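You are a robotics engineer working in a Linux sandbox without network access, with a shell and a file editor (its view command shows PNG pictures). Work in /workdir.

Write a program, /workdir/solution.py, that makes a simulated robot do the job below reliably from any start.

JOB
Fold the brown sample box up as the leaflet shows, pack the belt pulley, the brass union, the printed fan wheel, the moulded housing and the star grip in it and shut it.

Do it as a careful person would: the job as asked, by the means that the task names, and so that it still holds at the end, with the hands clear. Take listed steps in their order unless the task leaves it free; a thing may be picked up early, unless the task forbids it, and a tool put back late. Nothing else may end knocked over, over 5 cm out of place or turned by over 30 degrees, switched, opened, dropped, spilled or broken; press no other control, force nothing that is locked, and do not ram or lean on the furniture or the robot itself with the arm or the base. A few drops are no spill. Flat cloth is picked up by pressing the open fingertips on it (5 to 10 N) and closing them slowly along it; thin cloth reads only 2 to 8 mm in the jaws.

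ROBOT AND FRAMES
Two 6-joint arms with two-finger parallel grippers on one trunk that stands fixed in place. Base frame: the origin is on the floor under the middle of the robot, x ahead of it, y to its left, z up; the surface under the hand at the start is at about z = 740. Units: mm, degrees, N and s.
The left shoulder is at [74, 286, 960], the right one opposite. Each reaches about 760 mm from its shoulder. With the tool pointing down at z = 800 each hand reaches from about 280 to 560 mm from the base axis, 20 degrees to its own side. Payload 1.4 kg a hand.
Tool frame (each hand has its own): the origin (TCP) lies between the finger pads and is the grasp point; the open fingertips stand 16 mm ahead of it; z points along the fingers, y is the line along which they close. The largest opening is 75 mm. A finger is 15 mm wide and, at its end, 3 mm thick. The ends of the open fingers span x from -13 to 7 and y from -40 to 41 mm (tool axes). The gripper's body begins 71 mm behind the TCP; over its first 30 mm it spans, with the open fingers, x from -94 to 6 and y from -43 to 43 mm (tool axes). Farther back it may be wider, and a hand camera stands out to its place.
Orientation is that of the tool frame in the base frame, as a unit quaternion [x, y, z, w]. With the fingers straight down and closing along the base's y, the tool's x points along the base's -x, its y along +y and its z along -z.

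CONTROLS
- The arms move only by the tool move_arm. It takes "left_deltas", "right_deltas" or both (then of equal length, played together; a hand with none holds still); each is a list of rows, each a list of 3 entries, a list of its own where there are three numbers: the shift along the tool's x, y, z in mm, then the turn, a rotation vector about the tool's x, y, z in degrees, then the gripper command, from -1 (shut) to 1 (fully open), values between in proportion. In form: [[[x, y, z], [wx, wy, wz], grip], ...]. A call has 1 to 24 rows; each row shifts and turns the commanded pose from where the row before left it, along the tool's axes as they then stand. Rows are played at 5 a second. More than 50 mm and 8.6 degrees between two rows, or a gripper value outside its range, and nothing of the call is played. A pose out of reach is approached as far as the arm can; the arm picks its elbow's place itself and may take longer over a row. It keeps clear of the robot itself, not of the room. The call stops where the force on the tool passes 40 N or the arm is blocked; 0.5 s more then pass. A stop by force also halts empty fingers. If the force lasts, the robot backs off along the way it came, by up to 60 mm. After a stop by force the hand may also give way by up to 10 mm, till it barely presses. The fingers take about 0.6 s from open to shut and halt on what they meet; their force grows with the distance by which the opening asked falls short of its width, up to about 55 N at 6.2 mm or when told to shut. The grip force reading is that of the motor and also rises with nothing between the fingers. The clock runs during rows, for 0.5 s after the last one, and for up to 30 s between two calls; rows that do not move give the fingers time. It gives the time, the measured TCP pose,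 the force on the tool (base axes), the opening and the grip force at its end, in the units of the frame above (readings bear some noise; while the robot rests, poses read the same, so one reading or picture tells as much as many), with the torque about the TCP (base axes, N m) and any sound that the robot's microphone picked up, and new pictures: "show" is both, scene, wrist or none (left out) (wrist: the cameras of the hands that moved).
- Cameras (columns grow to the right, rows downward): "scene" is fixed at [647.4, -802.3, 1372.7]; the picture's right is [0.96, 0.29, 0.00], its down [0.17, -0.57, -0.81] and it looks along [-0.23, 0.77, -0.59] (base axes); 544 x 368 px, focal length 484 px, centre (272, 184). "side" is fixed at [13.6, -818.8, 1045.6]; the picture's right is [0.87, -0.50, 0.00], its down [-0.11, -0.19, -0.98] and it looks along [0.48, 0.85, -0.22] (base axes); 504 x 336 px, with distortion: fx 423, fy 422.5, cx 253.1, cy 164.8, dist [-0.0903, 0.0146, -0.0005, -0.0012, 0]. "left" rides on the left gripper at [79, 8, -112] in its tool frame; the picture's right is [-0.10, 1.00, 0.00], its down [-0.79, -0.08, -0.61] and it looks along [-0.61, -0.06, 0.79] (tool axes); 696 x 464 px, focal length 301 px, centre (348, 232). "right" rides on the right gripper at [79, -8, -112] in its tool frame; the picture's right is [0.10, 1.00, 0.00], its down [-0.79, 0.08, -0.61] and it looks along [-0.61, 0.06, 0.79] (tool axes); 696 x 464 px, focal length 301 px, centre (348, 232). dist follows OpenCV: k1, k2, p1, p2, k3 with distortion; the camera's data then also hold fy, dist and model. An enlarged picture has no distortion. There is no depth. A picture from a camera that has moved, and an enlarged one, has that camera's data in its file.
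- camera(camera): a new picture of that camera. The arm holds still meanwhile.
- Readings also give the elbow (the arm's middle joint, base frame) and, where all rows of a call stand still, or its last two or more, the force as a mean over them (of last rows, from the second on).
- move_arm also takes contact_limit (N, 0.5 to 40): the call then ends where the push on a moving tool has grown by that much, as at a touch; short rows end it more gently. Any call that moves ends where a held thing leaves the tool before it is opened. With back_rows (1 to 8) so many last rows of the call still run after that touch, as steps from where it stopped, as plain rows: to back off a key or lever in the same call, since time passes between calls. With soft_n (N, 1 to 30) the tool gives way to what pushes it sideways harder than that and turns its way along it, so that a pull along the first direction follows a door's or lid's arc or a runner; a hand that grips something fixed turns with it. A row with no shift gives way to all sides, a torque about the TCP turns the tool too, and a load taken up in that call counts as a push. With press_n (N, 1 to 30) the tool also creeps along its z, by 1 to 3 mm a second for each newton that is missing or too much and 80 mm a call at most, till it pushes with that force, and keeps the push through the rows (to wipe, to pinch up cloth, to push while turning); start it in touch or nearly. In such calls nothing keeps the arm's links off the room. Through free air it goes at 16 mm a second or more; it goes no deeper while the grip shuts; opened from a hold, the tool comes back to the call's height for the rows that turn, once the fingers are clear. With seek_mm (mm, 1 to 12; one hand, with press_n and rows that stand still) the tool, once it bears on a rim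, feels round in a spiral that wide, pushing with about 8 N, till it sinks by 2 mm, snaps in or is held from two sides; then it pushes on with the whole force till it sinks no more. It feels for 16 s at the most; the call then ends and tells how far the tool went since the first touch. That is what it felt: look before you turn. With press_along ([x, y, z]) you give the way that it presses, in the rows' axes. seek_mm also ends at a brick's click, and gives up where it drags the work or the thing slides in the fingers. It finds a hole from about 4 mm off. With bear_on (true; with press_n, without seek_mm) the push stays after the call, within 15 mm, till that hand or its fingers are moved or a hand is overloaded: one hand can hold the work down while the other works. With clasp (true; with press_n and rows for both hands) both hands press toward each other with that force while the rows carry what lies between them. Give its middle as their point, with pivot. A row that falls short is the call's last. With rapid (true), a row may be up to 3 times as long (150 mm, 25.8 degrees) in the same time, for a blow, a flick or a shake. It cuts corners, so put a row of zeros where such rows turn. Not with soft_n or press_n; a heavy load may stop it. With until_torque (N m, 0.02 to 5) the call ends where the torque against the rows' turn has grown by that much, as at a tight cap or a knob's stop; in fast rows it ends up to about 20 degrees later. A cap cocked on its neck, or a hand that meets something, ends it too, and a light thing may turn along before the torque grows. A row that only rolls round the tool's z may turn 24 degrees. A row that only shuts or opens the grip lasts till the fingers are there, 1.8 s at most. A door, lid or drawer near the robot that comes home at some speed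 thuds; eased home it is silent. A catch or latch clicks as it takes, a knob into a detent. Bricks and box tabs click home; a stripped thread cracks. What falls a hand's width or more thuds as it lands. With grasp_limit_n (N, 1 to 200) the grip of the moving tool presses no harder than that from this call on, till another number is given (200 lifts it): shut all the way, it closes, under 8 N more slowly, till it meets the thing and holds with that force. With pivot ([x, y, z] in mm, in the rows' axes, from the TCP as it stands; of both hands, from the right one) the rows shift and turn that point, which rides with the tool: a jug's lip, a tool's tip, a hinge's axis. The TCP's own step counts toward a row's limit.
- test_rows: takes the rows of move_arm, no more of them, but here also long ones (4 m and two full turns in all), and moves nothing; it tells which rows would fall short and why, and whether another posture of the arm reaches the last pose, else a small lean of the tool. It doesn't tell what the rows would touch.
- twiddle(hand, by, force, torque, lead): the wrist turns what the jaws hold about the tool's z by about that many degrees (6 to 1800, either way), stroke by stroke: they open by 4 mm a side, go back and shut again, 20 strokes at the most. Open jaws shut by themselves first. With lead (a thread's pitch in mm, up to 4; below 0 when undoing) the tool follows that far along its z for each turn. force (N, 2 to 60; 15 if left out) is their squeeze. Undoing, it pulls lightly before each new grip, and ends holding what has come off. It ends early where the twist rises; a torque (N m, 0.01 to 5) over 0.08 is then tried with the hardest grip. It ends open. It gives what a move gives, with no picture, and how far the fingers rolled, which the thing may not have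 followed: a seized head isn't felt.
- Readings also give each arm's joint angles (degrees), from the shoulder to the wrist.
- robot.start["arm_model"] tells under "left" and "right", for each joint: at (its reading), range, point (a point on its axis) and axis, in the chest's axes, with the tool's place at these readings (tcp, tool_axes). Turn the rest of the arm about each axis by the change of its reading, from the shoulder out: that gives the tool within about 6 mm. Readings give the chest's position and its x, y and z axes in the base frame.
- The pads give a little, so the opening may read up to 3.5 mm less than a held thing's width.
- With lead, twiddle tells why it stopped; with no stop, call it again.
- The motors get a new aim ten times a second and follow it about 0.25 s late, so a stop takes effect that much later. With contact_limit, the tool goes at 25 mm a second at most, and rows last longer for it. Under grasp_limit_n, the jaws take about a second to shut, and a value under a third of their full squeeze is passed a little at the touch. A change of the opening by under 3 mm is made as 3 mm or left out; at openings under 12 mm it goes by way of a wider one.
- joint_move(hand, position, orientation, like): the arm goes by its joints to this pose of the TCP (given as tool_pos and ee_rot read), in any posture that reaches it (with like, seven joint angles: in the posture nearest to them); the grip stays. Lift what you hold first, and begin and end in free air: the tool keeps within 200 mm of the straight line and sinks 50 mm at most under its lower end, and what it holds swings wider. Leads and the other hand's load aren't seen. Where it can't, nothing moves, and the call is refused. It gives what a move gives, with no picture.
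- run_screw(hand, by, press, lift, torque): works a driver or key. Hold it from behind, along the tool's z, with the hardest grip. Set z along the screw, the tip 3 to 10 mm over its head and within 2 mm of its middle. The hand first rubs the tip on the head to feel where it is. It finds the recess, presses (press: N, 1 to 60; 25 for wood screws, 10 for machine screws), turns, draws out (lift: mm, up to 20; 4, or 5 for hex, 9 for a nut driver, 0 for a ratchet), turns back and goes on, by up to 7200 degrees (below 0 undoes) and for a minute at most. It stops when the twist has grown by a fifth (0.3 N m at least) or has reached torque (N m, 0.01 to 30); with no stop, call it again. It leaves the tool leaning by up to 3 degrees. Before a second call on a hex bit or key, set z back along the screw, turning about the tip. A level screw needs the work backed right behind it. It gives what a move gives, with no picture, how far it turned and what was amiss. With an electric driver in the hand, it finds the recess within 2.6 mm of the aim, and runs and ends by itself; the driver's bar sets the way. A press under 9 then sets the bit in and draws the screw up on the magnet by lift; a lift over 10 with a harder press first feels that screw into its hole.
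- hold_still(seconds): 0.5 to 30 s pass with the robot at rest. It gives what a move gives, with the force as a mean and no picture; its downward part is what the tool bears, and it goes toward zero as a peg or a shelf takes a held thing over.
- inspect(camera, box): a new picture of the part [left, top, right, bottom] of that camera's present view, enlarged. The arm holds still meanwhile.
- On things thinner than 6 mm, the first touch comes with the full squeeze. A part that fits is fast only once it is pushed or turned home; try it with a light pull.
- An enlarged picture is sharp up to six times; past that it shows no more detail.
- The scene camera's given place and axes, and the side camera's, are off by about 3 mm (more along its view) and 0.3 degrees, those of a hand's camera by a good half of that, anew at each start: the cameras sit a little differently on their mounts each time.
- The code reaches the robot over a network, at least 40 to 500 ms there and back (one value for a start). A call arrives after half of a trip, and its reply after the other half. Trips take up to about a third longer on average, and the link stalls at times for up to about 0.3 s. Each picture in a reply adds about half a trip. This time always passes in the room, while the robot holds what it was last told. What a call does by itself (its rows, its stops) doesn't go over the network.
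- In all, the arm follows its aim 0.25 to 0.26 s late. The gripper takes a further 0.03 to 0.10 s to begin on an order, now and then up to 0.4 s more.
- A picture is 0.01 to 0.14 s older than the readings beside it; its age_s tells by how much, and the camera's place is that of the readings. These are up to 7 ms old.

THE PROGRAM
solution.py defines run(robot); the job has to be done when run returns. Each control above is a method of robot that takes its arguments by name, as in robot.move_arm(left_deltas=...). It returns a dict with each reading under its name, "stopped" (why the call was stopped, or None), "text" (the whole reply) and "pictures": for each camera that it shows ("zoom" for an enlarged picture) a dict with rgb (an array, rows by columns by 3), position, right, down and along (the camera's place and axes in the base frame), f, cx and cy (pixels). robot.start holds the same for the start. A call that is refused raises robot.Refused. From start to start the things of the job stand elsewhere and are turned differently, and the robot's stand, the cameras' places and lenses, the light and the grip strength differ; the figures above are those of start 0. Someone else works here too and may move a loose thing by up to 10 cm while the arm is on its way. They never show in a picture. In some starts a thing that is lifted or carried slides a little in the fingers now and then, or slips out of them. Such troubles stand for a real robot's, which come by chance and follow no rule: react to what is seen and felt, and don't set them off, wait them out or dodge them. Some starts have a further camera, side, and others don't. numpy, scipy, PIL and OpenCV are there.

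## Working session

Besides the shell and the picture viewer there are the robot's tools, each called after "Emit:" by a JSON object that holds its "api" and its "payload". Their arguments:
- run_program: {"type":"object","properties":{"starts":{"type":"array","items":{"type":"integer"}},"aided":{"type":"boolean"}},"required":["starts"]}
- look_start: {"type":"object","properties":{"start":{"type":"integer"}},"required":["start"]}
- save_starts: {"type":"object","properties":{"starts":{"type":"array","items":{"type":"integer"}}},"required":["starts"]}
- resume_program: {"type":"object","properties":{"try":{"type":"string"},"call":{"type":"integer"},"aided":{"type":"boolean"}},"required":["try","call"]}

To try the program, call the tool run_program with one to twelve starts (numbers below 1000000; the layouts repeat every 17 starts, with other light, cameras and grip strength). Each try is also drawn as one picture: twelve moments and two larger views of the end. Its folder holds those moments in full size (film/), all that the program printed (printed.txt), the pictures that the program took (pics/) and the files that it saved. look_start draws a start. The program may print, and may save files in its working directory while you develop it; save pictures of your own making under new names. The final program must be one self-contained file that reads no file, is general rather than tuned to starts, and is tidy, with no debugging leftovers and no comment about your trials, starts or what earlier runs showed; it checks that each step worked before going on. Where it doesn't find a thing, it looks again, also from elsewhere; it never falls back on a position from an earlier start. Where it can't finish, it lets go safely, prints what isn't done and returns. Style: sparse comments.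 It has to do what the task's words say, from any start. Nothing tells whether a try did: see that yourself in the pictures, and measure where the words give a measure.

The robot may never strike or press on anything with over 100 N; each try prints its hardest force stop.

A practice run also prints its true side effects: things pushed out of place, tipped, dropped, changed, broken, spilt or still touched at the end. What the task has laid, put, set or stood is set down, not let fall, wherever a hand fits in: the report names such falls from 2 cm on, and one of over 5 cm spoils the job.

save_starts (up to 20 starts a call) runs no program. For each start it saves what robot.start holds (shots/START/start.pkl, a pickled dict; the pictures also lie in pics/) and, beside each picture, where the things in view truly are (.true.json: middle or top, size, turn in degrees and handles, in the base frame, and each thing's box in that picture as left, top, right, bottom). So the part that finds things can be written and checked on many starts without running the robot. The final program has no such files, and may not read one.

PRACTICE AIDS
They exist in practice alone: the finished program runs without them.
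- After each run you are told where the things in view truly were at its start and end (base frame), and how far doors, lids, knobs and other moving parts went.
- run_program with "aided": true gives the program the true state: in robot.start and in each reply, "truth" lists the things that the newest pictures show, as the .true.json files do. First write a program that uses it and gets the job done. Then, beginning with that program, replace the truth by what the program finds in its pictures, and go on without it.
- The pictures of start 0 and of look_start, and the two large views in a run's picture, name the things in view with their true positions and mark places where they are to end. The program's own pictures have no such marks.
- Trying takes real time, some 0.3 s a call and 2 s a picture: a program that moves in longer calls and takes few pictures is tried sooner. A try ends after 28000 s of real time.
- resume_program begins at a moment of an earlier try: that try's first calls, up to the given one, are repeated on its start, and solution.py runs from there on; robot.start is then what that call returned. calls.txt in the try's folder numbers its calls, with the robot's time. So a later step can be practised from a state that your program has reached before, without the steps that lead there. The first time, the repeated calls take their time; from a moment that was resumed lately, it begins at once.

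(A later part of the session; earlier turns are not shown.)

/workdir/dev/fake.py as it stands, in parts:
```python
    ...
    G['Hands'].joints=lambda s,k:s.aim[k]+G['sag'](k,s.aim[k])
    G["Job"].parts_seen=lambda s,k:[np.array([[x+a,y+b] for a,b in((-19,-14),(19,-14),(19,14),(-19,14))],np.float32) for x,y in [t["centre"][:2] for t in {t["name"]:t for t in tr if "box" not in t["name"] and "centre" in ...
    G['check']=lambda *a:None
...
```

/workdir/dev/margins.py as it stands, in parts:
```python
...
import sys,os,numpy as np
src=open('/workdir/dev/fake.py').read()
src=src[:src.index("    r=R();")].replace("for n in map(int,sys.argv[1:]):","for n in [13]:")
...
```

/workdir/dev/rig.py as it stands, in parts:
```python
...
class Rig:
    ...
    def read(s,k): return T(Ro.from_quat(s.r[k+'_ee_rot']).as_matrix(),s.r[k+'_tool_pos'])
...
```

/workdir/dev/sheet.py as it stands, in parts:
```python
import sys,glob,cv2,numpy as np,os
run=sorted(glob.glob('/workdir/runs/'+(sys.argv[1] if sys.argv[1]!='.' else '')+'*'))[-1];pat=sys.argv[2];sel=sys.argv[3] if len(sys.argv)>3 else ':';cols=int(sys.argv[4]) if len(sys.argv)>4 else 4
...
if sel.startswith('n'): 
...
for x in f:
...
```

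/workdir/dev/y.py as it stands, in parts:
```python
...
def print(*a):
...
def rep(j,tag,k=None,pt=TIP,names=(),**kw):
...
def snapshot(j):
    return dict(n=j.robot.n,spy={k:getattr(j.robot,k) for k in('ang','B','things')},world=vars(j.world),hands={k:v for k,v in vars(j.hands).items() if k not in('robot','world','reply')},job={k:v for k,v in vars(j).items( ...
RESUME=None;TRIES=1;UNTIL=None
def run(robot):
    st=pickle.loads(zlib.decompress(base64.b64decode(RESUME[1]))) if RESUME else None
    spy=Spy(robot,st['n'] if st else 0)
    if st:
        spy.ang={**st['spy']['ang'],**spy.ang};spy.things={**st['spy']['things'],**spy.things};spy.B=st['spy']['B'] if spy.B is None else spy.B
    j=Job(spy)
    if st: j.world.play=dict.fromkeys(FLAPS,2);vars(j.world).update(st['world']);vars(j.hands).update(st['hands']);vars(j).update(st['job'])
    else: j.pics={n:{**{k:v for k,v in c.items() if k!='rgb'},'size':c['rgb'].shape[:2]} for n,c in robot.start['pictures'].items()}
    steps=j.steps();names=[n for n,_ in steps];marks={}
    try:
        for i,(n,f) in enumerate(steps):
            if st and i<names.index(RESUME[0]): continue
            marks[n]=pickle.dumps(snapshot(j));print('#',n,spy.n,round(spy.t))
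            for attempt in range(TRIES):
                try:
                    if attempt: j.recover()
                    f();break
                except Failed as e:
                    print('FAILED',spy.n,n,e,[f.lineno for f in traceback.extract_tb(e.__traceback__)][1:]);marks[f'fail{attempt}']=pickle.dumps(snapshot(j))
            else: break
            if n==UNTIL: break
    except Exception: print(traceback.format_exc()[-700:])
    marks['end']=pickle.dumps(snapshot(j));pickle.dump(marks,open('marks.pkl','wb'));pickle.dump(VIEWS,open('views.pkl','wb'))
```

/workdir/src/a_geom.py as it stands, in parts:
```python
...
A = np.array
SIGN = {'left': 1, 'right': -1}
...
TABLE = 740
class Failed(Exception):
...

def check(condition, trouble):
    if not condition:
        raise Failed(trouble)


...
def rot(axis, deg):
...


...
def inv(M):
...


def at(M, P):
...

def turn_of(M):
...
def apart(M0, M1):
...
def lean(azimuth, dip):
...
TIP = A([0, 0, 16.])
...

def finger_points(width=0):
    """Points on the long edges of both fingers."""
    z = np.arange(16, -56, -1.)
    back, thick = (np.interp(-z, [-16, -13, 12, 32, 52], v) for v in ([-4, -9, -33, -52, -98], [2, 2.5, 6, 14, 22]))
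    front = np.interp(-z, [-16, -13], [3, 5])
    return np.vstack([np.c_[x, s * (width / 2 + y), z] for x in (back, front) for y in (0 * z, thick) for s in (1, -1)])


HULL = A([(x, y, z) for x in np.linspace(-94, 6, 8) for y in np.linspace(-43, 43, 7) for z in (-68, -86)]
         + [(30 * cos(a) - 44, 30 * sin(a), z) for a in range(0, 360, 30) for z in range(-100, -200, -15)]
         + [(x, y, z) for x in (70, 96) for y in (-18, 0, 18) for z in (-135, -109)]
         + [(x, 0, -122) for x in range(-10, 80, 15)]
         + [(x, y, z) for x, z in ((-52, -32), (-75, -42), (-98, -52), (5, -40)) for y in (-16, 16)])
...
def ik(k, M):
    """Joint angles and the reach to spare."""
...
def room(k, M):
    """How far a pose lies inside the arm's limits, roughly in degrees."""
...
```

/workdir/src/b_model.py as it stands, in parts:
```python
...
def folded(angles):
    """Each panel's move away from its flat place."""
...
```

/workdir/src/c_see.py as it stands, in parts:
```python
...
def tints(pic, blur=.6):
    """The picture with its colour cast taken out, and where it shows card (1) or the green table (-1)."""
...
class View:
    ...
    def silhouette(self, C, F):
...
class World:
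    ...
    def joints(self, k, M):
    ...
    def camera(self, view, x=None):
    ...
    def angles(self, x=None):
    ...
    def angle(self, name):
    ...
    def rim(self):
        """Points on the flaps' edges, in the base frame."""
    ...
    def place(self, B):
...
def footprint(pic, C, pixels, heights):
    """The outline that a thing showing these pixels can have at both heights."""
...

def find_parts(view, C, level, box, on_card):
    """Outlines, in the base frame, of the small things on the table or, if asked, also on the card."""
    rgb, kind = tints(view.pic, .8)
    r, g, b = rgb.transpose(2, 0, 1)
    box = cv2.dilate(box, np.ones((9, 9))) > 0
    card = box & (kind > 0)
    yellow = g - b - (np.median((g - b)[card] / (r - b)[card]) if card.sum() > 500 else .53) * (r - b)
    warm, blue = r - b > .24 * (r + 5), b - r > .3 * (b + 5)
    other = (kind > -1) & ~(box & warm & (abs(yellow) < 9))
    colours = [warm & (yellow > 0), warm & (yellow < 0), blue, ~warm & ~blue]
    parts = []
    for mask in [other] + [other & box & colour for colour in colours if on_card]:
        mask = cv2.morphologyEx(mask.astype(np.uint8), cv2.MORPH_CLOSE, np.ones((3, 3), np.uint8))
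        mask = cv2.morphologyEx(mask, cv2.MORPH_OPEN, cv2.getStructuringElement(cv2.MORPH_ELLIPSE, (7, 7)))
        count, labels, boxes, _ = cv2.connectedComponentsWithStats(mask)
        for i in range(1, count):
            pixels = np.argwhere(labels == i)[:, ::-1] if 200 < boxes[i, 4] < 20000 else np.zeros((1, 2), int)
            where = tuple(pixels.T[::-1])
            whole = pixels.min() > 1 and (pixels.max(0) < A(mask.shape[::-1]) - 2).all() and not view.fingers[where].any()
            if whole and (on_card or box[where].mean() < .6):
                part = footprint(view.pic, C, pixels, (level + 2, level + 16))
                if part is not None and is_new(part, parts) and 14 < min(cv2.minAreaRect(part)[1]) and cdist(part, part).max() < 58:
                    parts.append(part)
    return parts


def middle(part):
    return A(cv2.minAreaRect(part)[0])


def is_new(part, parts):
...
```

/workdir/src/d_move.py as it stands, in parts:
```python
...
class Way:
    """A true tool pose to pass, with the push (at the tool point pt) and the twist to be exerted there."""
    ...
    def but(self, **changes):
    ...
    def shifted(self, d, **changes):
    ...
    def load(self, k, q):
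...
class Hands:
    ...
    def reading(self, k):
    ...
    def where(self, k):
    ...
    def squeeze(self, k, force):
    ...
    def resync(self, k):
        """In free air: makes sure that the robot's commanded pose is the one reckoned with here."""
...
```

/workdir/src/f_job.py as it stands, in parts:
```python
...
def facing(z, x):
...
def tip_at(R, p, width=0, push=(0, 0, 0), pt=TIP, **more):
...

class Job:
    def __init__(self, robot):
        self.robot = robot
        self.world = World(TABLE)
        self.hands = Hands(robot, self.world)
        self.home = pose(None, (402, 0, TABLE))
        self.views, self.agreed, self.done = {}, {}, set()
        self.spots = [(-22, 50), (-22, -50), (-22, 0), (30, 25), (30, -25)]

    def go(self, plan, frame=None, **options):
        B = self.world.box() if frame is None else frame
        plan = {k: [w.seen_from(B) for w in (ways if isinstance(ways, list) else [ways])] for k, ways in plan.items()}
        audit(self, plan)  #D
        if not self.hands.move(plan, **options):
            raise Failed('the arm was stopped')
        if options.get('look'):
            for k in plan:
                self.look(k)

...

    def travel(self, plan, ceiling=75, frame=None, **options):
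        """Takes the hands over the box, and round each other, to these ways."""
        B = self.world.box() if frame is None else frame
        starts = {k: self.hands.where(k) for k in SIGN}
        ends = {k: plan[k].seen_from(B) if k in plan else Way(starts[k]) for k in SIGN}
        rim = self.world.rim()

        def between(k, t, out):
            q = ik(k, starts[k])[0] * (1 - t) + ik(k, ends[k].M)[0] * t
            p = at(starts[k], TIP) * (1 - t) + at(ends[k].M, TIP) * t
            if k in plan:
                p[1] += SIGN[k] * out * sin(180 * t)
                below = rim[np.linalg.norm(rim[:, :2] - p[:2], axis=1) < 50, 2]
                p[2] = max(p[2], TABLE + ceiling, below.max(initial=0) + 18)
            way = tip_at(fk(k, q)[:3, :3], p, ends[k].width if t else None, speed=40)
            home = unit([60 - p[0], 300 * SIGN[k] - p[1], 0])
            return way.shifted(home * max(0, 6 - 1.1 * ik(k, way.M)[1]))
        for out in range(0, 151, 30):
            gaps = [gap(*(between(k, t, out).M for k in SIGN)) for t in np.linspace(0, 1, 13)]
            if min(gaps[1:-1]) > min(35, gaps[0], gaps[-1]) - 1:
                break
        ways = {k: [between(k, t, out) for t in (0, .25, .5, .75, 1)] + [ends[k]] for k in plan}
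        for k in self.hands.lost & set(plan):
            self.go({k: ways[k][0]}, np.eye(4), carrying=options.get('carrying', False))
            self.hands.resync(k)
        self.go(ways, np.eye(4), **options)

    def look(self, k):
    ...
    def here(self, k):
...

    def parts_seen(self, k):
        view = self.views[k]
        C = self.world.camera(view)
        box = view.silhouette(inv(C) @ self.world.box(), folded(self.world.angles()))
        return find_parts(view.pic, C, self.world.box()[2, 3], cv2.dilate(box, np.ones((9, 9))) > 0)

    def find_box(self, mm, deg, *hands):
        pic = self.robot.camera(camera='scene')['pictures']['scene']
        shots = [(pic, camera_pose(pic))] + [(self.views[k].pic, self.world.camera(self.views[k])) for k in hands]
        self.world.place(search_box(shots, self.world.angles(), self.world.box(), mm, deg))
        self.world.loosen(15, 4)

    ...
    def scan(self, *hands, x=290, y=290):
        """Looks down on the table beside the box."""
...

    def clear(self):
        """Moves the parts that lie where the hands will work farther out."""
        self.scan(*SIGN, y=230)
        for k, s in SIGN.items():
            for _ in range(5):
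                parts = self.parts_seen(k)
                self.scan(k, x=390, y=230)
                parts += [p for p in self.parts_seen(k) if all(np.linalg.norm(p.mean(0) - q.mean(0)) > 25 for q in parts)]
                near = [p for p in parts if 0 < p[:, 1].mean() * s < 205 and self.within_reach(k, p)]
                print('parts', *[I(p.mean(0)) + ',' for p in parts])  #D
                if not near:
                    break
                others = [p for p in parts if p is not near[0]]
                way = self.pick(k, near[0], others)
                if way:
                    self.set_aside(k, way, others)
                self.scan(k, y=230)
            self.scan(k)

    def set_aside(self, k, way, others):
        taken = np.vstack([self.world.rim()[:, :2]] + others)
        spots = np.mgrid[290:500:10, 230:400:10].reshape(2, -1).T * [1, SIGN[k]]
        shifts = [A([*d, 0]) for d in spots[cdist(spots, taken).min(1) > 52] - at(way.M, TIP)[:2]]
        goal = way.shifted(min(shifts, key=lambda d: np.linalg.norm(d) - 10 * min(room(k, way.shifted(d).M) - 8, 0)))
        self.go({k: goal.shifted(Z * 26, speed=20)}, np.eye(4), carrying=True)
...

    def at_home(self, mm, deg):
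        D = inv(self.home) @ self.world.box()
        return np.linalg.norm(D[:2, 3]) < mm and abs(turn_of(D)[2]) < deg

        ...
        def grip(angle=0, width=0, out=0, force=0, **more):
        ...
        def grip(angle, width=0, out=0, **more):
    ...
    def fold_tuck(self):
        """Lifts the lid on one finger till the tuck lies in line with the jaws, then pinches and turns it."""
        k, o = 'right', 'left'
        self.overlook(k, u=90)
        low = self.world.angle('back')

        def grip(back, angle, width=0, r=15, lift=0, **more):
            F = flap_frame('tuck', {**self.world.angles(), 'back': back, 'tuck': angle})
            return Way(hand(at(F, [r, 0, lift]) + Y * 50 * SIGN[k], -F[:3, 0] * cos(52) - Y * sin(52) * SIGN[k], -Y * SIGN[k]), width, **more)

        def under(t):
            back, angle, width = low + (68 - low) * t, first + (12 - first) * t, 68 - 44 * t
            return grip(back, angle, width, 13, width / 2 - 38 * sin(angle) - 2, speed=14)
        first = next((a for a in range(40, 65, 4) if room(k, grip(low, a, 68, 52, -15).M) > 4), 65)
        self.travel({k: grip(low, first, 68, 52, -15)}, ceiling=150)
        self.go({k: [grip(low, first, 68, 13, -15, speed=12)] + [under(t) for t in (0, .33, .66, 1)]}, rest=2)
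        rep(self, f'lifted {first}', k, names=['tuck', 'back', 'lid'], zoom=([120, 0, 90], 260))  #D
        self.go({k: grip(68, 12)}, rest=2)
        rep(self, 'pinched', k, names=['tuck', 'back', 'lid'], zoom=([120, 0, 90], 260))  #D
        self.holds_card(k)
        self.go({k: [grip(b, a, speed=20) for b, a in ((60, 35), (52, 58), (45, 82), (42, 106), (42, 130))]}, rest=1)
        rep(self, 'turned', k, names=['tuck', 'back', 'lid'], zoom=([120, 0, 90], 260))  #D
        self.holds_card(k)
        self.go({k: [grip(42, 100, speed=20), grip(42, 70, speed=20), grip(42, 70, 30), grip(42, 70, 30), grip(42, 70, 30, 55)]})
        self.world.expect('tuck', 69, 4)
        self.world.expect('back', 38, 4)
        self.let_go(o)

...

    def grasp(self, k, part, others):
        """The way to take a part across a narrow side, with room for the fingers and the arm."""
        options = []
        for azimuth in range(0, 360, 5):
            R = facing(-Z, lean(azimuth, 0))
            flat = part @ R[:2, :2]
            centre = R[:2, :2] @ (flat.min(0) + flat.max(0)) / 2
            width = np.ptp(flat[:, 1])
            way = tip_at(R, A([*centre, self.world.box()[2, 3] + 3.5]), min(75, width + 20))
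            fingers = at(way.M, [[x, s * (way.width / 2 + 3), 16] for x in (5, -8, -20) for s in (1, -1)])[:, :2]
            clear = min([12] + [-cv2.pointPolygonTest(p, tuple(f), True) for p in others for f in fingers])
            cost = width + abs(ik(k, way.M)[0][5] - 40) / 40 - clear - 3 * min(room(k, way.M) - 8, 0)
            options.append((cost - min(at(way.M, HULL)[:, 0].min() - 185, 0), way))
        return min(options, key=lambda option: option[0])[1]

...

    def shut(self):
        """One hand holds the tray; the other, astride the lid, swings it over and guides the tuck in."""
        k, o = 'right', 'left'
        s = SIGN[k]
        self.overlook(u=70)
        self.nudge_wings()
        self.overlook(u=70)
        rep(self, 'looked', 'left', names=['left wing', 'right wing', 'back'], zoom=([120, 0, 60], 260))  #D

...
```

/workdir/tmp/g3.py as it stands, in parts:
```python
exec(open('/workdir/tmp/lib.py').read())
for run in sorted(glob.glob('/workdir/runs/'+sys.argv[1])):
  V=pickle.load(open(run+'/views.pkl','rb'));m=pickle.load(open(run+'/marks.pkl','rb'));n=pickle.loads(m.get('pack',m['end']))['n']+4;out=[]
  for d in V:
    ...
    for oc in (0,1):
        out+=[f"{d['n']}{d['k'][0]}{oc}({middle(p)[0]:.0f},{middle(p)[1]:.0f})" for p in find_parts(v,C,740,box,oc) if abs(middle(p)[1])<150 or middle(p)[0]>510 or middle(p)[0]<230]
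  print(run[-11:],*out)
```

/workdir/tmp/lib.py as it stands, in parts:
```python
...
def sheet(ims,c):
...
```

```bash
cd /workdir && python3 - <<'E'
s=open('src/c_see.py').read()
i=s.index('def find_parts');j=s.index('def middle')
s=s[:i]+'''def blobs(view, C, level, mask):
    """The patches of the mask that are seen whole: their pixels, their footprint and its length."""
    mask = cv2.morphologyEx(mask.astype(np.uint8), cv2.MORPH_CLOSE, np.ones((3, 3), np.uint8))
    mask = cv2.morphologyEx(mask, cv2.MORPH_OPEN, cv2.getStructuringElement(cv2.MORPH_ELLIPSE, (7, 7)))
    count, labels, boxes, _ = cv2.connectedComponentsWithStats(mask)
    for i in np.flatnonzero(boxes[1:, 4] > 200) + 1:
        patch = labels == i
        if not (patch[[0, -1]].any() or patch[:, [0, -1]].any() or view.fingers[patch].any()):
            part = footprint(view.pic, C, np.argwhere(patch)[:, ::-1], (level + 2, level + 16))
            if part is not None and min(cv2.minAreaRect(part)[1]) > 14:
                yield patch, part, cdist(part, part).max()


def find_parts(view, C, level, box, on_card):
    """Outlines, in the base frame, of the small things on the table and, if asked, on the card."""
    rgb, kind = tints(view.pic, .8)
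    r, g, b = rgb.transpose(2, 0, 1)
    box = cv2.dilate(box, np.ones((9, 9))) > 0
    card = box & (kind > 0)
    yellow = g - b - (np.median((g - b)[card] / (r - b)[card]) if card.sum() > 500 else .53) * (r - b)
    warm, blue = r - b > .24 * (r + 5), b - r > .3 * (b + 5)
    other = (kind > -1) & ~(box & warm & (abs(yellow) < 9))
    found, huddled = list(blobs(view, C, level, other)), other & box & on_card
    for patch, _, length in found:
        huddled |= patch & (54 < length < 130)
    for colour in (warm & (yellow > 0), warm & (yellow < 0), blue, ~warm & ~blue):
        found += blobs(view, C, level, huddled & colour)
    parts = []
    for patch, part, length in found:
        if length < 54 and (on_card or box[patch].mean() < .6) and is_new(part, parts):
            parts.append(part)
    return parts


'''+s[j:]
open('src/c_see.py','w').write(s)

s=open('src/a_geom.py').read()
s=s.replace('''def check(condition''','''class Slipped(Failed):
    pass


def check(condition''')
s=s.replace('''def finger_points(width=0):
    """Points on the long edges of both fingers."""
    z = np.arange(16, -56, -1.)
    back, thick = (np.interp(-z, [-16, -13, 12, 32, 52], v) for v in ([-4, -9, -33, -52, -98], [2, 2.5, 6, 14, 22]))
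    front = np.interp(-z, [-16, -13], [3, 5])
    return np.vstack([np.c_[x, s * (width / 2 + y), z] for x in (back, front) for y in (0 * z, thick) for s in (1, -1)])
''','''def finger_section(z):
    """Where a finger begins and ends along x, and its thickness."""
    return (np.interp(-z, [-16, -13, 12, 32, 52], v) for v in ([-4, -9, -33, -52, -98], [3, 5, 5, 5, 5], [2, 2.5, 6, 14, 22]))


def finger_points(width=0):
    """Points on the long edges of both fingers."""
    z = np.arange(16, -56, -1.)
    back, front, thick = finger_section(z)
    return np.vstack([np.c_[x, s * (width / 2 + y), z] for x in (back, front) for y in (0 * z, thick) for s in (1, -1)])


def clearance(M, width, points):
    """How far the points keep from the fingers and from the space between them."""
    x, y, z = at(inv(M), points).T
    back, front, thick = finger_section(z)
    return np.max([x - front, back - x, abs(y) - width / 2 - thick, 10 * (z - 16)], 0).min()
''')
open('src/a_geom.py','w').write(s)

s=open('src/f_job.py').read()
s=s.replace('''        self.spots = [(-22, 50), (-22, -50), (-22, 0), (30, 25), (30, -25)]
''','''        self.spots, self.missed, self.slips = list(SPOTS), [], 0
''')
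s=s.replace('''class Job:''','''SPOTS = [(-22, 50), (-22, -50), (-22, 0), (30, 25), (30, -25)]


class Job:''')
s=s.replace('''            raise Failed('the arm was stopped')
''','''            raise (Slipped if 'left the tool' in self.hands.reply['stopped'] else Failed)('the arm was stopped')
''')
s=s.replace('''    def travel(self, plan, ceiling=75, frame=None, **options):''','''    def travel(self, plan, ceiling=75, frame=None, carrying=False, **options):''')
s=s.replace('''                below = rim[np.linalg.norm(rim[:, :2] - p[:2], axis=1) < 50, 2]
                p[2] = max(p[2], TABLE + ceiling, below.max(initial=0) + 18)
''','''                below = rim[np.linalg.norm(rim[:, :2] - p[:2], axis=1) < (58 if carrying else 50), 2]
                p[2] = max(p[2], TABLE + ceiling, below.max(initial=0) + (10 if carrying else 18))
''')
s=s.replace('''        ways = {k: [between(k, t, out) for t in (0, .25, .5, .75, 1)] + [ends[k]] for k in plan}
        for k in self.hands.lost & set(plan):
            self.go({k: ways[k][0]}, np.eye(4), carrying=options.get('carrying', False))
            self.hands.resync(k)
        self.go(ways, np.eye(4), **options)
''','''        stages = max(5, int(max(apart(starts[k], ends[k].M) for k in plan) / 20) * carrying)
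        ways = {k: [between(k, t, out) for t in np.linspace(0, 1, stages)] + [ends[k]] for k in plan}
        for k in self.hands.lost & set(plan):
            self.go({k: ways[k][0]}, np.eye(4), carrying=carrying)
            self.hands.resync(k)
        self.go(ways, np.eye(4), carrying=carrying, **options)
''')
i=s.index('    def parts_seen');j=s.index('    def find_box')
s=s[:i]+'''    def parts_seen(self, k, on_card=False):
        view = self.views[k]
        C = self.world.camera(view)
        box = view.silhouette(inv(C) @ self.world.box(), folded(self.world.angles()))
        parts = find_parts(view, C, self.world.box()[2, 3], box, on_card)
        print('parts', k[0], *[I(middle(p)) + ',' for p in parts])  #D
        return parts

'''+s[j:]
i=s.index('    def clear(self)');j=s.index('    def at_home')
s=s[:i]+'''    def clear(self):
        """Moves the parts that lie where the hands will work farther out."""
        self.scan(*SIGN, y=230)
        for k, s in SIGN.items():
            for _ in range(8):
                parts, on_card = [], self.slips > 0 and self.world.angle('left side') < 20
                for x in (290, 390):
                    self.scan(k, x=x, y=230)
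                    parts += [p for p in self.parts_seen(k, on_card) if is_new(p, parts)]
                near = [p for p in parts if middle(p)[1] * s < 205 and self.can_take(k, p)]
                if not near:
                    break
                self.fetch(k, near[0], parts, self.set_aside, on_card)
            self.scan(k)

    def set_aside(self, k, way, others):
        taken = np.vstack([self.world.rim()[:, :2]] + others)
        spots = np.mgrid[290:500:10, 230:400:10].reshape(2, -1).T * [1, SIGN[k]]
        shifts = [A([*d, 0]) for d in spots[cdist(spots, taken).min(1) > 52] - at(way.M, TIP)[:2]]
        goal = way.shifted(min(shifts, key=lambda d: np.linalg.norm(d) - 10 * min(room(k, way.shifted(d).M) - 8, 0)))
        self.travel({k: goal.shifted(Z * 24)}, 28, np.eye(4), carrying=True)
        self.set_down(k, goal.shifted(Z * -.5), np.eye(4))

'''+s[j:]
i=s.index('    def grasp(self');j=s.index('    def shut(self')
s=s[:i]+'''    def can_take(self, k, part):
        x, y = middle(part) * [1, SIGN[k]]
        return x > 180 and y > 0 and np.hypot(x - 60, y - 300) < 600 and sum(not is_new(part, [p]) for p in self.missed) < 3

    def grasp(self, k, part, others):
        """The way to take a part across a narrow side, with room for the fingers and the arm."""
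        level = self.world.box()[2, 3]
        obstacles = np.vstack([self.world.rim()] + [np.c_[p, np.full(len(p), level + 18)] for p in others])
        options = []
        for azimuth in range(0, 360, 5):
            R = facing(-Z, lean(azimuth, 0))
            flat = part @ R[:2, :2]
            centre = R[:2, :2] @ (flat.min(0) + flat.max(0)) / 2
            width = np.ptp(flat[:, 1])
            for tilt, spare in ((0, 20), (0, 10), (15, 20), (30, 20)):
                way = tip_at(R @ rot(Y, -tilt), A([*centre, level + 3.5 + tilt / 20]), min(75, width + spare))
                cost = width + tilt / 2 - spare * .7 + abs(ik(k, way.M)[0][5] - 40) / 40 - 3 * min(room(k, way.M) - 8, 0)
                cost -= min(at(way.M, HULL)[:, 0].min() - 185, 0) + 2 * min(clearance(way.M, way.width, obstacles), 8)
                options.append((cost, way))
        return min(options, key=lambda option: option[0])[1]

    def pick(self, k, part, parts, on_card):
        """The way in which the hand has taken the part, and the other parts."""
        way = self.grasp(k, part, [p for p in parts if p is not part])
        self.travel({k: way.shifted(Z * 66, width=75)}, 70, np.eye(4), look=True)
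        seen = self.parts_seen(k, on_card)
        others = [p for p in seen + parts if is_new(p, [part])]
        for part in [p for p in seen if not is_new(p, [part])][:1]:
            way = self.grasp(k, part, others)
            self.go({k: [way.shifted(Z * 66), way.shifted(Z * 30), way.but(speed=10)]}, np.eye(4), rest=1)
            if apart(self.hands.where(k), way.M) < 10:
                self.hands.squeeze(k, 25)
                rep(self, f'took {I(middle(part))} {way.width:.0f}', k)  #D
                if self.hands.reply[k + '_width'] > 10:
                    return way.but(width=0), others
            self.go({k: [way.but(speed=8), way, way.shifted(Z * 66)]}, np.eye(4))
        return None, others

    def fetch(self, k, part, parts, deliver, on_card=False):
        """Picks the part up and delivers it. False if it has slipped out on the way."""
        way, others = self.pick(k, part, parts, on_card)
        if way is None:
            self.missed.append(part)
            return True
        try:
            deliver(k, way, others)
            return True
        except Slipped:
            rep(self, 'slipped', k)  #D
            self.slips += 1
            check(self.slips < 12, 'the parts keep slipping out of the fingers')
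            way = Way(self.hands.where(k))
            self.go({k: [way, way.shifted(Z * (TABLE + 90 - way.M[2, 3]))]}, np.eye(4))
            return False
        finally:
            self.hands.limit = 200

    def set_down(self, k, way, frame=None):
        self.go({k: [way.shifted(Z * 12, speed=12), way.but(speed=5, push=-2 * Z)]}, frame, rest=2, carrying=True)
        rep(self, 'put', k)  #D
        if self.hands.reply[k + '_width'] < 10:
            raise Slipped('the hand is empty')
        check(at(self.here(k).M, TIP)[2] < 22, 'the part cannot be set down')
        way = way.but(width=self.hands.reply[k + '_width'] + 9)
        self.go({k: [way.but(push=-2 * Z)] * 3 + [way, way.shifted(Z * 20, speed=10), way.shifted(Z * 62)]}, frame)

    def put(self, k, way, _):
        s, R = SIGN[k], way.M[:3, :3]
        u, v = max(self.spots, key=lambda spot: spot[1] * s)
        goal = tip_at(rot(Z, 90 * s - np.degrees(np.arctan2(R[1, 0], R[0, 0]))) @ R, A([u, v, at(way.M, TIP)[2] - TABLE + 2.8]), 0)
        if not self.in_tray(way.M[:2, 3]):
            self.travel({k: goal.shifted([0, 160 * s - v, 22])}, 28, carrying=True, look=True)
            check(self.agreed[k], 'the box is not as expected')
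        self.travel({k: goal.shifted(Z * 22)}, 28, carrying=True)
        self.set_down(k, goal)
        self.spots.remove((u, v))

    def in_tray(self, p):
        return (abs(at(inv(self.world.box()), [*p, TABLE])[:2]) < [80, 91]).all()

    def tidy_tray(self):
        """Picks up what has fallen into the tray and sets it down in a free place."""
        for k, s in [*SIGN.items()] * 2:
            self.travel({k: tip_at(facing(-Z, Y * s), A([0, 10 * s, 105]), 75)}, look=True)
            seen = self.parts_seen(k, True)
            packed = at(self.world.box(), [(*spot, 0) for spot in SPOTS if spot not in self.spots] + [(0, 999, 0)])[:, :2]
            strays = [p for p in seen if self.in_tray(middle(p)) and cdist([middle(p)], packed).min() > 22]
            mine = [p for p in strays if self.can_take(k, p)]
            if mine and self.spots:
                self.fetch(k, mine[0], seen, self.put, True)
            self.scan(k)
            if k == 'right' and not strays:
                break

    def pack(self):
        self.scan(*SIGN)
        for x, y in ((290, 290), (400, 260), (300, 400), (270, 200), (420, 420), (470, 250)):
            for k in SIGN:
                while self.spots:
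                    self.scan(k, x=x, y=y)
                    seen = self.parts_seen(k)
                    mine = [p for p in seen if self.can_take(k, p) and not self.in_tray(middle(p))]
                    if not mine:
                        break
                    if not self.fetch(k, mine[0], seen, self.put):
                        self.scan(*SIGN)
                        self.tidy_tray()
        check(not self.spots, 'not all parts were found')

'''+s[j:]
open('src/f_job.py','w').write(s)

s=open('dev/y.py').read()
s=s.replace('''    st=pickle.loads(zlib.decompress(base64.b64decode(RESUME[1]))) if RESUME else None
''','''    global RESUME
    st=None
    if RESUMES:
        sts=[(a,pickle.loads(zlib.decompress(base64.b64decode(b)))) for a,b in RESUMES]
        a,st=min(sts,key=lambda x:sum(np.linalg.norm(x[1]['hands']['sent'][k][:3,3]-robot.start[k+'_tool_pos']) for k in SIGN)*(1 if 't' not in x[1] else 0)+abs(x[1].get('t',robot.start['clock'])-robot.start['clock']));RESUME=(a,)
''').replace("RESUME=None;","RESUME=None;RESUMES=[];").replace("return dict(n=j.robot.n,","return dict(n=j.robot.n,t=j.robot.t,")
open('dev/y.py','w').write(s)
s=open('dev/b').read()
s=s.replace("s+=f'RESUME=({(st or [m])[0]!r},{base64.b64encode(zlib.compress(b)).decode()!r})\\n'","s+=f'RESUMES.append(({(st or [m])[0]!r},{base64.b64encode(zlib.compress(b)).decode()!r}))\\n'")
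open('dev/b','w').write(s)
s=open('dev/fake.py').read()
s=s.replace('parts_seen=lambda s,k:','parts_seen=lambda s,k,oc=0:')
open('dev/fake.py','w').write(s)
E
grep -n RESUME dev/b; dev/b ZOOM=False && time python3 dev/fake.py 13 | cut -c1-150 | grep -v "CLASH.*box"; python3 tmp/g3.py '065_*[59]'; python3 tmp/g1.py 065_start13 n160-220 1
```

```text
10:        s+=f'RESUMES.append(({(st or [m])[0]!r},{base64.b64encode(zlib.compress(b)).decode()!r}))\n';print('resume',d.split('/')[-1],'call',pickle.loads(b)['n'])
layout 13 sim time 626
/065_start5 18r0(228,303) 18r1(228,303) 37l0(230,305) 37l1(230,305) 37r0(229,305) 37r1(229,305)
/065_start9 165l0(521,284) 165l1(521,284) 166l0(520,283) 166l1(520,283)
163 l (314,217|36) (449,263|31) (353,-329|28) (427,-263|31)
163 r (279,-249|37) (352,-329|27) (426,-260|32) (314,218|36) (448,265|27)
164 l (315,218|38) (450,262|31) (353,-329|26) (427,-263|32)
165 l (448,264|32)
170 l 
174 l (315,218|37) (356,-329|26) (429,-262|31)
175 l (316,218|38) (430,-263|30)
180 l (308,45|30)
184 l (362,9|31) (355,-327|25) (429,-262|31)
185 r (281,-249|38) (353,-329|28) (310,48|17) (427,-260|32) (363,21|38)
186 r (427,-261|30)
191 r (308,51|30)
195 r (280,-250|37) (353,-329|28) (314,-45|25) (308,48|18) (363,21|38)
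196 r (355,-329|31)
201 r (309,-57|32)
205 r (282,-250|38) (314,-45|24) (310,51|18)
206 r (281,-248|36)
210 r (310,-58|32) (364,-28|31)
214 l (360,12|35) (362,-41|24) (311,-9|35) (309,-65|28)
214 r (306,49|32) (311,-5|38)
218 l (360,12|35) (362,-41|24) (311,-9|35) (309,-65|28)
218 r (307,50|32) (312,-5|38)
real	0m11.153s
user	0m11.173s
sys	0m0.136s
```

```bash
cd /workdir && cp src/f_job.py tmp/f_keep.py && python3 - <<'E'
s=open('src/f_job.py').read()
s=s.replace('''        self.go({k: [grip(b, a, speed=20) for b, a in ((60, 35), (52, 58), (45, 82), (42, 106), (42, 130))]}, rest=1)
''','''        print(I([low, self.world.angle('lid')]))
        for b, a in ((60, 35), (52, 58), (45, 82), (42, 106), (42, 118), (42, 130)):
            self.go({k: grip(b, a, speed=20)})
            D = inv(grip(b, a).M) @ self.here(k).M
            rep(self, f'{b} {a} miss {I(self.here(k).M[:3, 3] - grip(b, a).M[:3, 3])} {I(grip(b, a).M[:3, :3] @ turn_of(D))} q {I(self.hands.joints(k))} lag {self.hands.aim[k] - ik(k, self.hands.reading(k))[0]}', k, names=['tuck', 'lid'], zoom=([120, 0, 90], 260))
''')
open('src/f_job.py','w').write(s)
E
dev/b from=065_start9:tuck until=pack; cp tmp/f_keep.py src/f_job.py
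```

```text
resume 065_start9 call 135
```

Emit:
{"api": "resume_program", "payload": {"try": "065_start9", "call": 135, "aided": true}}

```text
start 9: the program ran to its end; ended at 771 s after 126 calls; force stops 0; side effects: sample pulley is still touched; return box left dust is still touched; picture: runs/066_start9/film.png
truly, at the start (base frame, mm): brown sample box middle [443.0, -13.0, 741.0], turned -117.0 degrees; belt pulley middle [338.0, 215.0, 748.0], turned -118.0 degrees; brown sample box inside top [444.0, -14.0, 743.0], turned -117.0 degrees; brass union middle [473.0, 261.0, 749.0], turned 2.0 degrees; printed fan wheel middle [318.0, -198.0, 749.0], turned -75.0 degrees; moulded housing middle [461.0, -244.0, 748.0], turned 85.0 degrees; star grip middle [395.0, -344.0, 749.0], turned -124.0 degrees; brown sample box inner wall middle [315.0, 51.0, 741.0], turned to 0.0 degrees (shut 90.0, open 0.0); brown sample box wall top middle [338.0, 40.0, 741.0], turned to -0.0 degrees (shut 90.0, open 0.0); brown sample box right side middle [392.0, -115.0, 741.0], turned to 0.0 degrees (shut 90.0, open 0.0); brown sample box front wall middle [361.0, 28.0, 741.0], turned to -0.0 degrees (shut 90.0, open 0.0); brown sample box right front ear middle [307.0, -73.0, 741.0], turned to -0.0 degrees (shut 90.0, open 0.0); brown sample box right back ear middle [473.0, -156.0, 741.0], turned to 0.0 degrees (shut 90.0, open 0.0); brown sample box left front ear middle [410.0, 131.0, 741.0], turned to -0.0 degrees (shut 90.0, open 0.0); brown sample box right lid wing middle [558.0, -187.0, 741.0], turned to 0.0 degrees (shut 90.0, open 0.0); brown sample box back wall middle [525.0, -54.0, 741.0], turned to -0.0 degrees (shut 90.0, open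 0.0)
truly, at the end (base frame, mm): brown sample box middle [182.0, -90.0, 741.0], turned -68.0 degrees; belt pulley middle [290.0, 143.0, 778.0], turned 124.0 degrees; brown sample box inside top [184.0, -90.0, 743.0], turned -68.0 degrees; brass union middle [144.0, -50.0, 751.0], turned -69.0 degrees; printed fan wheel middle [180.0, -142.0, 752.0], turned 31.0 degrees; moulded housing middle [219.0, -103.0, 752.0], turned -69.0 degrees; star grip middle [163.0, -94.0, 752.0], turned 93.0 degrees; brown sample box left lid wing middle [299.0, 51.0, 804.0], turned to 88.8 degrees (shut 90.0, open 0.0); brown sample box left back ear middle [217.0, -5.0, 764.0], turned to 91.5 degrees (shut 90.0, open 0.0); brown sample box lid middle [337.0, -27.0, 788.0], turned to 12.2 degrees (shut 90.0, open 0.0); brown sample box lid flap middle [387.0, -7.0, 839.0], turned to 64.4 degrees (shut 90.0, open 0.0); brown sample box right side middle [216.0, -175.0, 764.0], turned to 90.9 degrees (shut 90.0, open 0.0); brown sample box back wall middle [266.0, -56.0, 749.0], turned to 17.6 degrees (shut 90.0, open 0.0); brown sample box left side middle [148.0, -5.0, 764.0], turned to 89.2 degrees (shut 90.0, open 0.0); brown sample box right lid wing middle [365.0, -113.0, 804.0], turned to 80.7 degrees (shut 90.0, open 0.0); brown sample box right back ear middle [268.0, -127.0, 764.0], turned to 89.6 degrees (shut 90.0, open 0.0)
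truly, parts that move: brown sample box inner wall turns from 90 (shut) to 0 (open) degrees: 0 at the start, 0 to 106.7 on the way, 94.7 at the end; brown sample box wall top turns from 90 (shut) to 0 (open) degrees: -0 at the start, -0 to 96.5 on the way, 84.4 at the end; brown sample box right side turns from 90 (shut) to 0 (open) degrees: 0 at the start, -0.1 to 135.8 on the way, 90.9 at the end; brown sample box front wall turns from 90 (shut) to 0 (open) degrees: -0 at the start, -0.1 to 90.7 on the way, 89.4 at the end; brown sample box right front ear turns from 90 (shut) to 0 (open) degrees: -0 at the start, -2.7 to 113 on the way, 89.6 at the end; brown sample box right back ear turns from 90 (shut) to 0 (open) degrees: 0 at the start, -2.7 to 171.1 on the way, 89.6 at the end; brown sample box left front ear turns from 90 (shut) to 0 (open) degrees: -0 at the start, -1.7 to 117.8 on the way, 89.6 at the end; brown sample box right lid wing turns from 90 (shut) to 0 (open) degrees: 0 at the start, -11.9 to 172 on the way, 80.7 at the end
```

```bash
cd /workdir && dev/lg | cut -c1-200 | grep -v "CLASH.*box"; python3 dev/sheet.py . zoom 0:8 4
```

```text
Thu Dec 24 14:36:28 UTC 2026
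== runs/066_start9
# tuck 135 425
139 lifted 65 | 131 -52 176 | F -3 1 2 w 24 | dB 7 2 -0 1 | 0.3 (-0.2) 4.7
141 pinched | 129 -51 179 | F 4 -0 0 w 2 | dB 7 2 -0 2 | 9.3 (-0.2) 5.6
40 3
143 60 35 miss -1 -1 -1 1 2 -0 q 10 38 93 29 39 106 lag [ 0.1 -0.6  0.7 -1.8  0.8 -0.4] | 147 -51 168 | F -4 1 -1 w 2 | dB 7 2 -0 1 | 30.4 6.4
145 52 58 miss -1 -1 -1 0 1 -0 q 11 37 102 6 41 104 lag [ 0.1 -0.1 -0.  -0.4  0.5 -0.5] | 164 -51 154 | F -4 1 -0 w 2 | dB 7 2 -0 1 | 54.8 6.4
147 45 82 miss -0 -1 1 0 1 0 q 11 39 109 -18 44 101 lag [ 0.2  0.   0.4 -1.2  0.6 -0.2] | 177 -51 140 | F -5 1 0 w 2 | dB 7 2 -0 1 | 78.9 5.0
149 42 106 miss 0 -1 1 0 0 0 q 11 44 118 -50 47 97 lag [ 0.1 -0.  -0.1  0.3  0.3 -0.4] | 181 -51 130 | F -1 2 -6 w 2 | dB 7 2 -0 1 | 103.9 4.6
151 42 118 miss 1 -1 2 0 1 0 q 11 48 120 -66 48 95 lag [ 0.1  0.3  0.2 -0.9  0.6 -0.6] | 180 -51 128 | F -4 0 1 w 2 | dB 7 2 -0 1 | 113.8 9.8
153 42 130 miss -1 -1 -3 0 3 -0 q 12 54 120 -80 49 92 lag [ 0.   0.6 -0.5 -2.1  0.  -1. ] | 177 -51 119 | F -1 -1 -2 w 2 | dB 7 3 1 0 | 116.8 36.5
154 turned | 177 -51 119 | F -1 -1 -2 w 2 | dB 7 3 1 0 | 116.9 (-0.2) 36.5
# wings 156 457
161 pinched | 154 105 85 | F -1 -2 0 w 2 | dB 8 6 -0 0 | 36.5 35.0 31.0 13.9 64.8
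163 rocked | 192 92 22 | F 14 -6 -2 w 2 | dB 27 6 -0 40 | 79.3 78.7 30.6 9.3 64.6
170 flat | 191 55 12 | F 2 -3 -14 w 22 | dB 27 4 -0 40 | 172.0 79.5 30.6 9.3 64.5
177 flat | 185 -52 10 | F -0 2 -15 w 22 | dB 27 3 -0 40 | 172.0 172.0 30.6 9.6 64.5
180 rocked back | 142 92 91 | F -1 -1 1 w 2 | dB 3 4 2 1 | 78.1 80.7 31.4 22.4 64.4
182 rest | dB 4 4 1 0 | 83.8 80.7 36.3 14.6 64.4
# pack 182 0
parts l 333 212, 309 -196, 470 257, 387 -348, 454 -252,
parts l 384 238, 471 259,
parts l 385 237, 471 257, 386 -347, 455 -253, 310 -199,
parts l 385 239, 471 258,
189 took 385 239 58 | 41 238 0 | F 1 -0 -0 w 36 | dB 5 2 0 0 |
STOP 192 stopped in row 7 (left hand): the held thing left the tool; the commanded pose is now the measured one
192 slipped | -22 53 44 | F 1 -2 -1 w 0 | dB 5 3 0 0 |
parts l 311 -198,
parts r
parts l 310 -196, 472 257, 387 -348, 455 -253,
parts l 468 259,
204 took 468 259 52 | 125 258 2 | F 0 -0 -1 w 34 | dB 5 2 0 0 |
207 put | -25 51 4 | F 1 -1 -2 w 34 | dB 5 2 0 0 |
parts l 387 -347, 454 -252, 310 -199,
parts r 309 -202, 455 -247,
parts r 311 -201, 388 -345,
213 took 311 -201 57 | -39 -201 2 | F 1 -0 -0 w 36 | dB 6 2 0 0 |
216 put | -25 -51 5 | F -3 -3 -2 w 36 | dB 6 2 0 0 |
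parts r 455 -248,
parts r 453 -248,
221 took 453 -248 51 | 105 -250 2 | F 1 -0 -2 w 28 | dB 6 2 0 0 |
225 put | 27 -27 5 | F 2 1 -3 w 28 | dB 6 2 0 0 |
parts r
parts l
parts r 388 -347,
parts r 388 -346,
232 took 388 -346 51 | 37 -347 2 | F -1 0 -1 w 34 | dB 5 2 0 0 |
236 put | -24 -1 5 | F 0 0 -3 w 34 | dB 5 2 0 0 |
parts r
parts l
parts r
parts l 485 99,
  look 242 left [81  7] [28.9  5.   0.5]
parts l
  look 243 left [191   8] [69.1 13.  -0.3]
parts l 495 99,
LIMIT 243 left 22 58 31 91 90 27 6
parts l 484 105,
246 took 484 105 50 | 222 91 1 | F 2 -2 -1 w 17 | dB 6 -0 0 0 |
LIMIT 246 left 23 58 31 91 90 18 6
STOP 247 stopped in row 4 (left hand): the held thing left the tool; the commanded pose is now the measured one
247 slipped | 212 99 125 | F 1 0 1 w 0 | dB 6 -0 0 0 |
parts l 248 21, 256 -30, 312 -47, 265 -76,
parts r 266 -75, 312 -43, 255 -24, 248 26,
parts l 503 136,
parts l 503 137,
259 took 503 137 58 | 245 122 1 | F -1 -0 -1 w 35 | dB 7 1 0 0 |
  look 261 left [ 0 65] [0. 0. 0.]
FAILED 261 pack the box is not as expected [1454, 1395, 1422, 26]
/workdir/runs/066_start9 8
```

View /workdir/tmp/a.png

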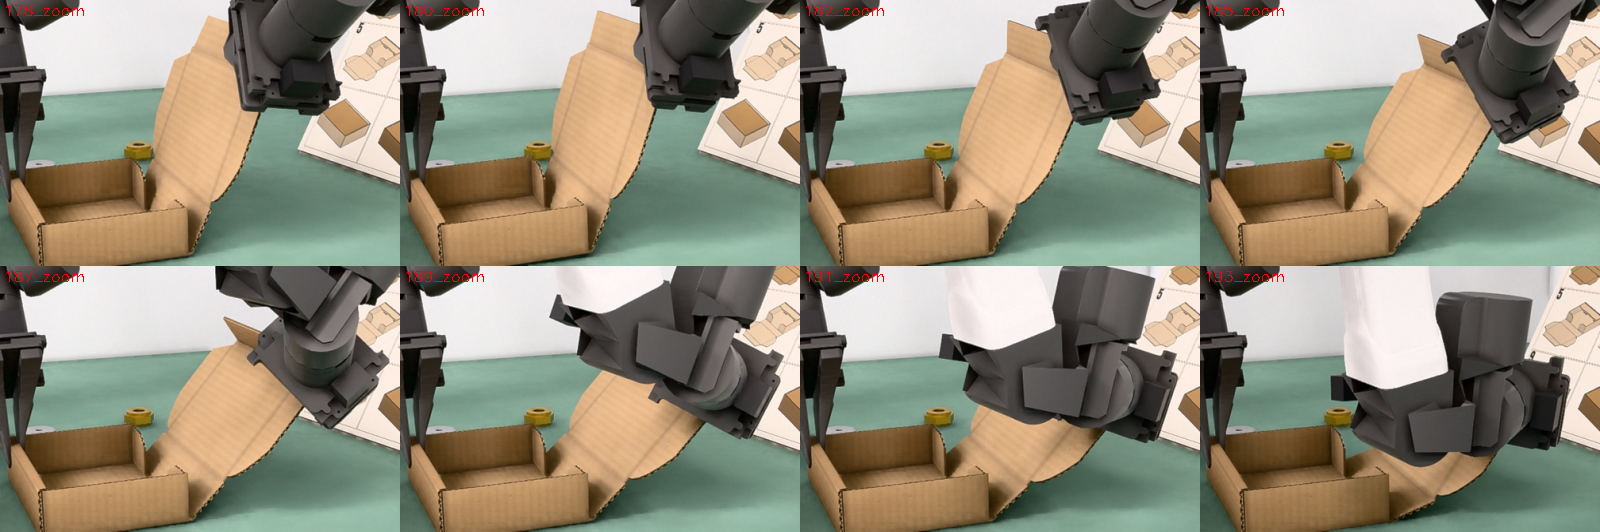

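```bash
cd /workdir && ls runs/066_start9/pics | grep png | tail -52 | tr '\n' ' '; cat > tmp/sv.py <<'E'
exec(open('/workdir/tmp/lib.py').read())
run=sorted(glob.glob('/workdir/runs/'+sys.argv[1]+'*'))[-1];V=pickle.load(open(run+'/views.pkl','rb'));ims=[];c=int(sys.argv[3]) if len(sys.argv)>3 else 3
for d in V:
    if f"{d['n']}{d['k'][0]}" in sys.argv[2].split(',') or str(d['n']) in sys.argv[2].split(','):
        im=cv2.resize(d['pic']['rgb'][:380,:,::-1],(1500//c,820//c),interpolation=cv2.INTER_AREA);cv2.putText(im,f"{d['n']}{d['k'][0]}",(3,15),0,.5,(0,0,255),1);ims.append(im)
print([f"{d['n']}{d['k'][0]}" for d in V if d['n']>int(sys.argv[2].split(',')[0].strip('lr'))-8][:30]);sheet(ims,c)
E
python3 tmp/sv.py 066 191,195,197,202,241,242,243,244,250,257
```

```text
197_left.png 197_right.png 202_zoom.png 204_zoom.png 211_zoom.png 219_zoom.png 222_zoom.png 224_zoom.png 225_left.png 225_right.png 226_left.png 228_left.png 229_left.png 230_left.png 234_left.png 238_left.png 238_right.png 239_left.png 240_left.png 243_right.png 244_right.png 245_left.png 246_left.png 250_left.png 254_left.png 255_right.png 256_right.png 260_right.png 264_right.png 265_right.png 270_right.png 274_right.png 275_left.png 276_right.png 277_right.png 282_right.png 286_right.png 287_left.png 288_right.png 289_left.png 290_left.png 291_left.png 292_left.png 298_left.png 298_right.png 299_left.png 300_left.png 303_right.png 304_right.png 305_left.png 306_left.png 311_left.png ['184l', '185l', '186l', '187l', '191l', '194l', '194r', '195l', '196l', '199r', '200r', '201l', '202l', '205l', '209l', '210r', '211r', '214r', '218r', '219r', '223r', '227r', '228l', '229r', '230r', '234r', '238r', '239l', '240r', '241l']
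```

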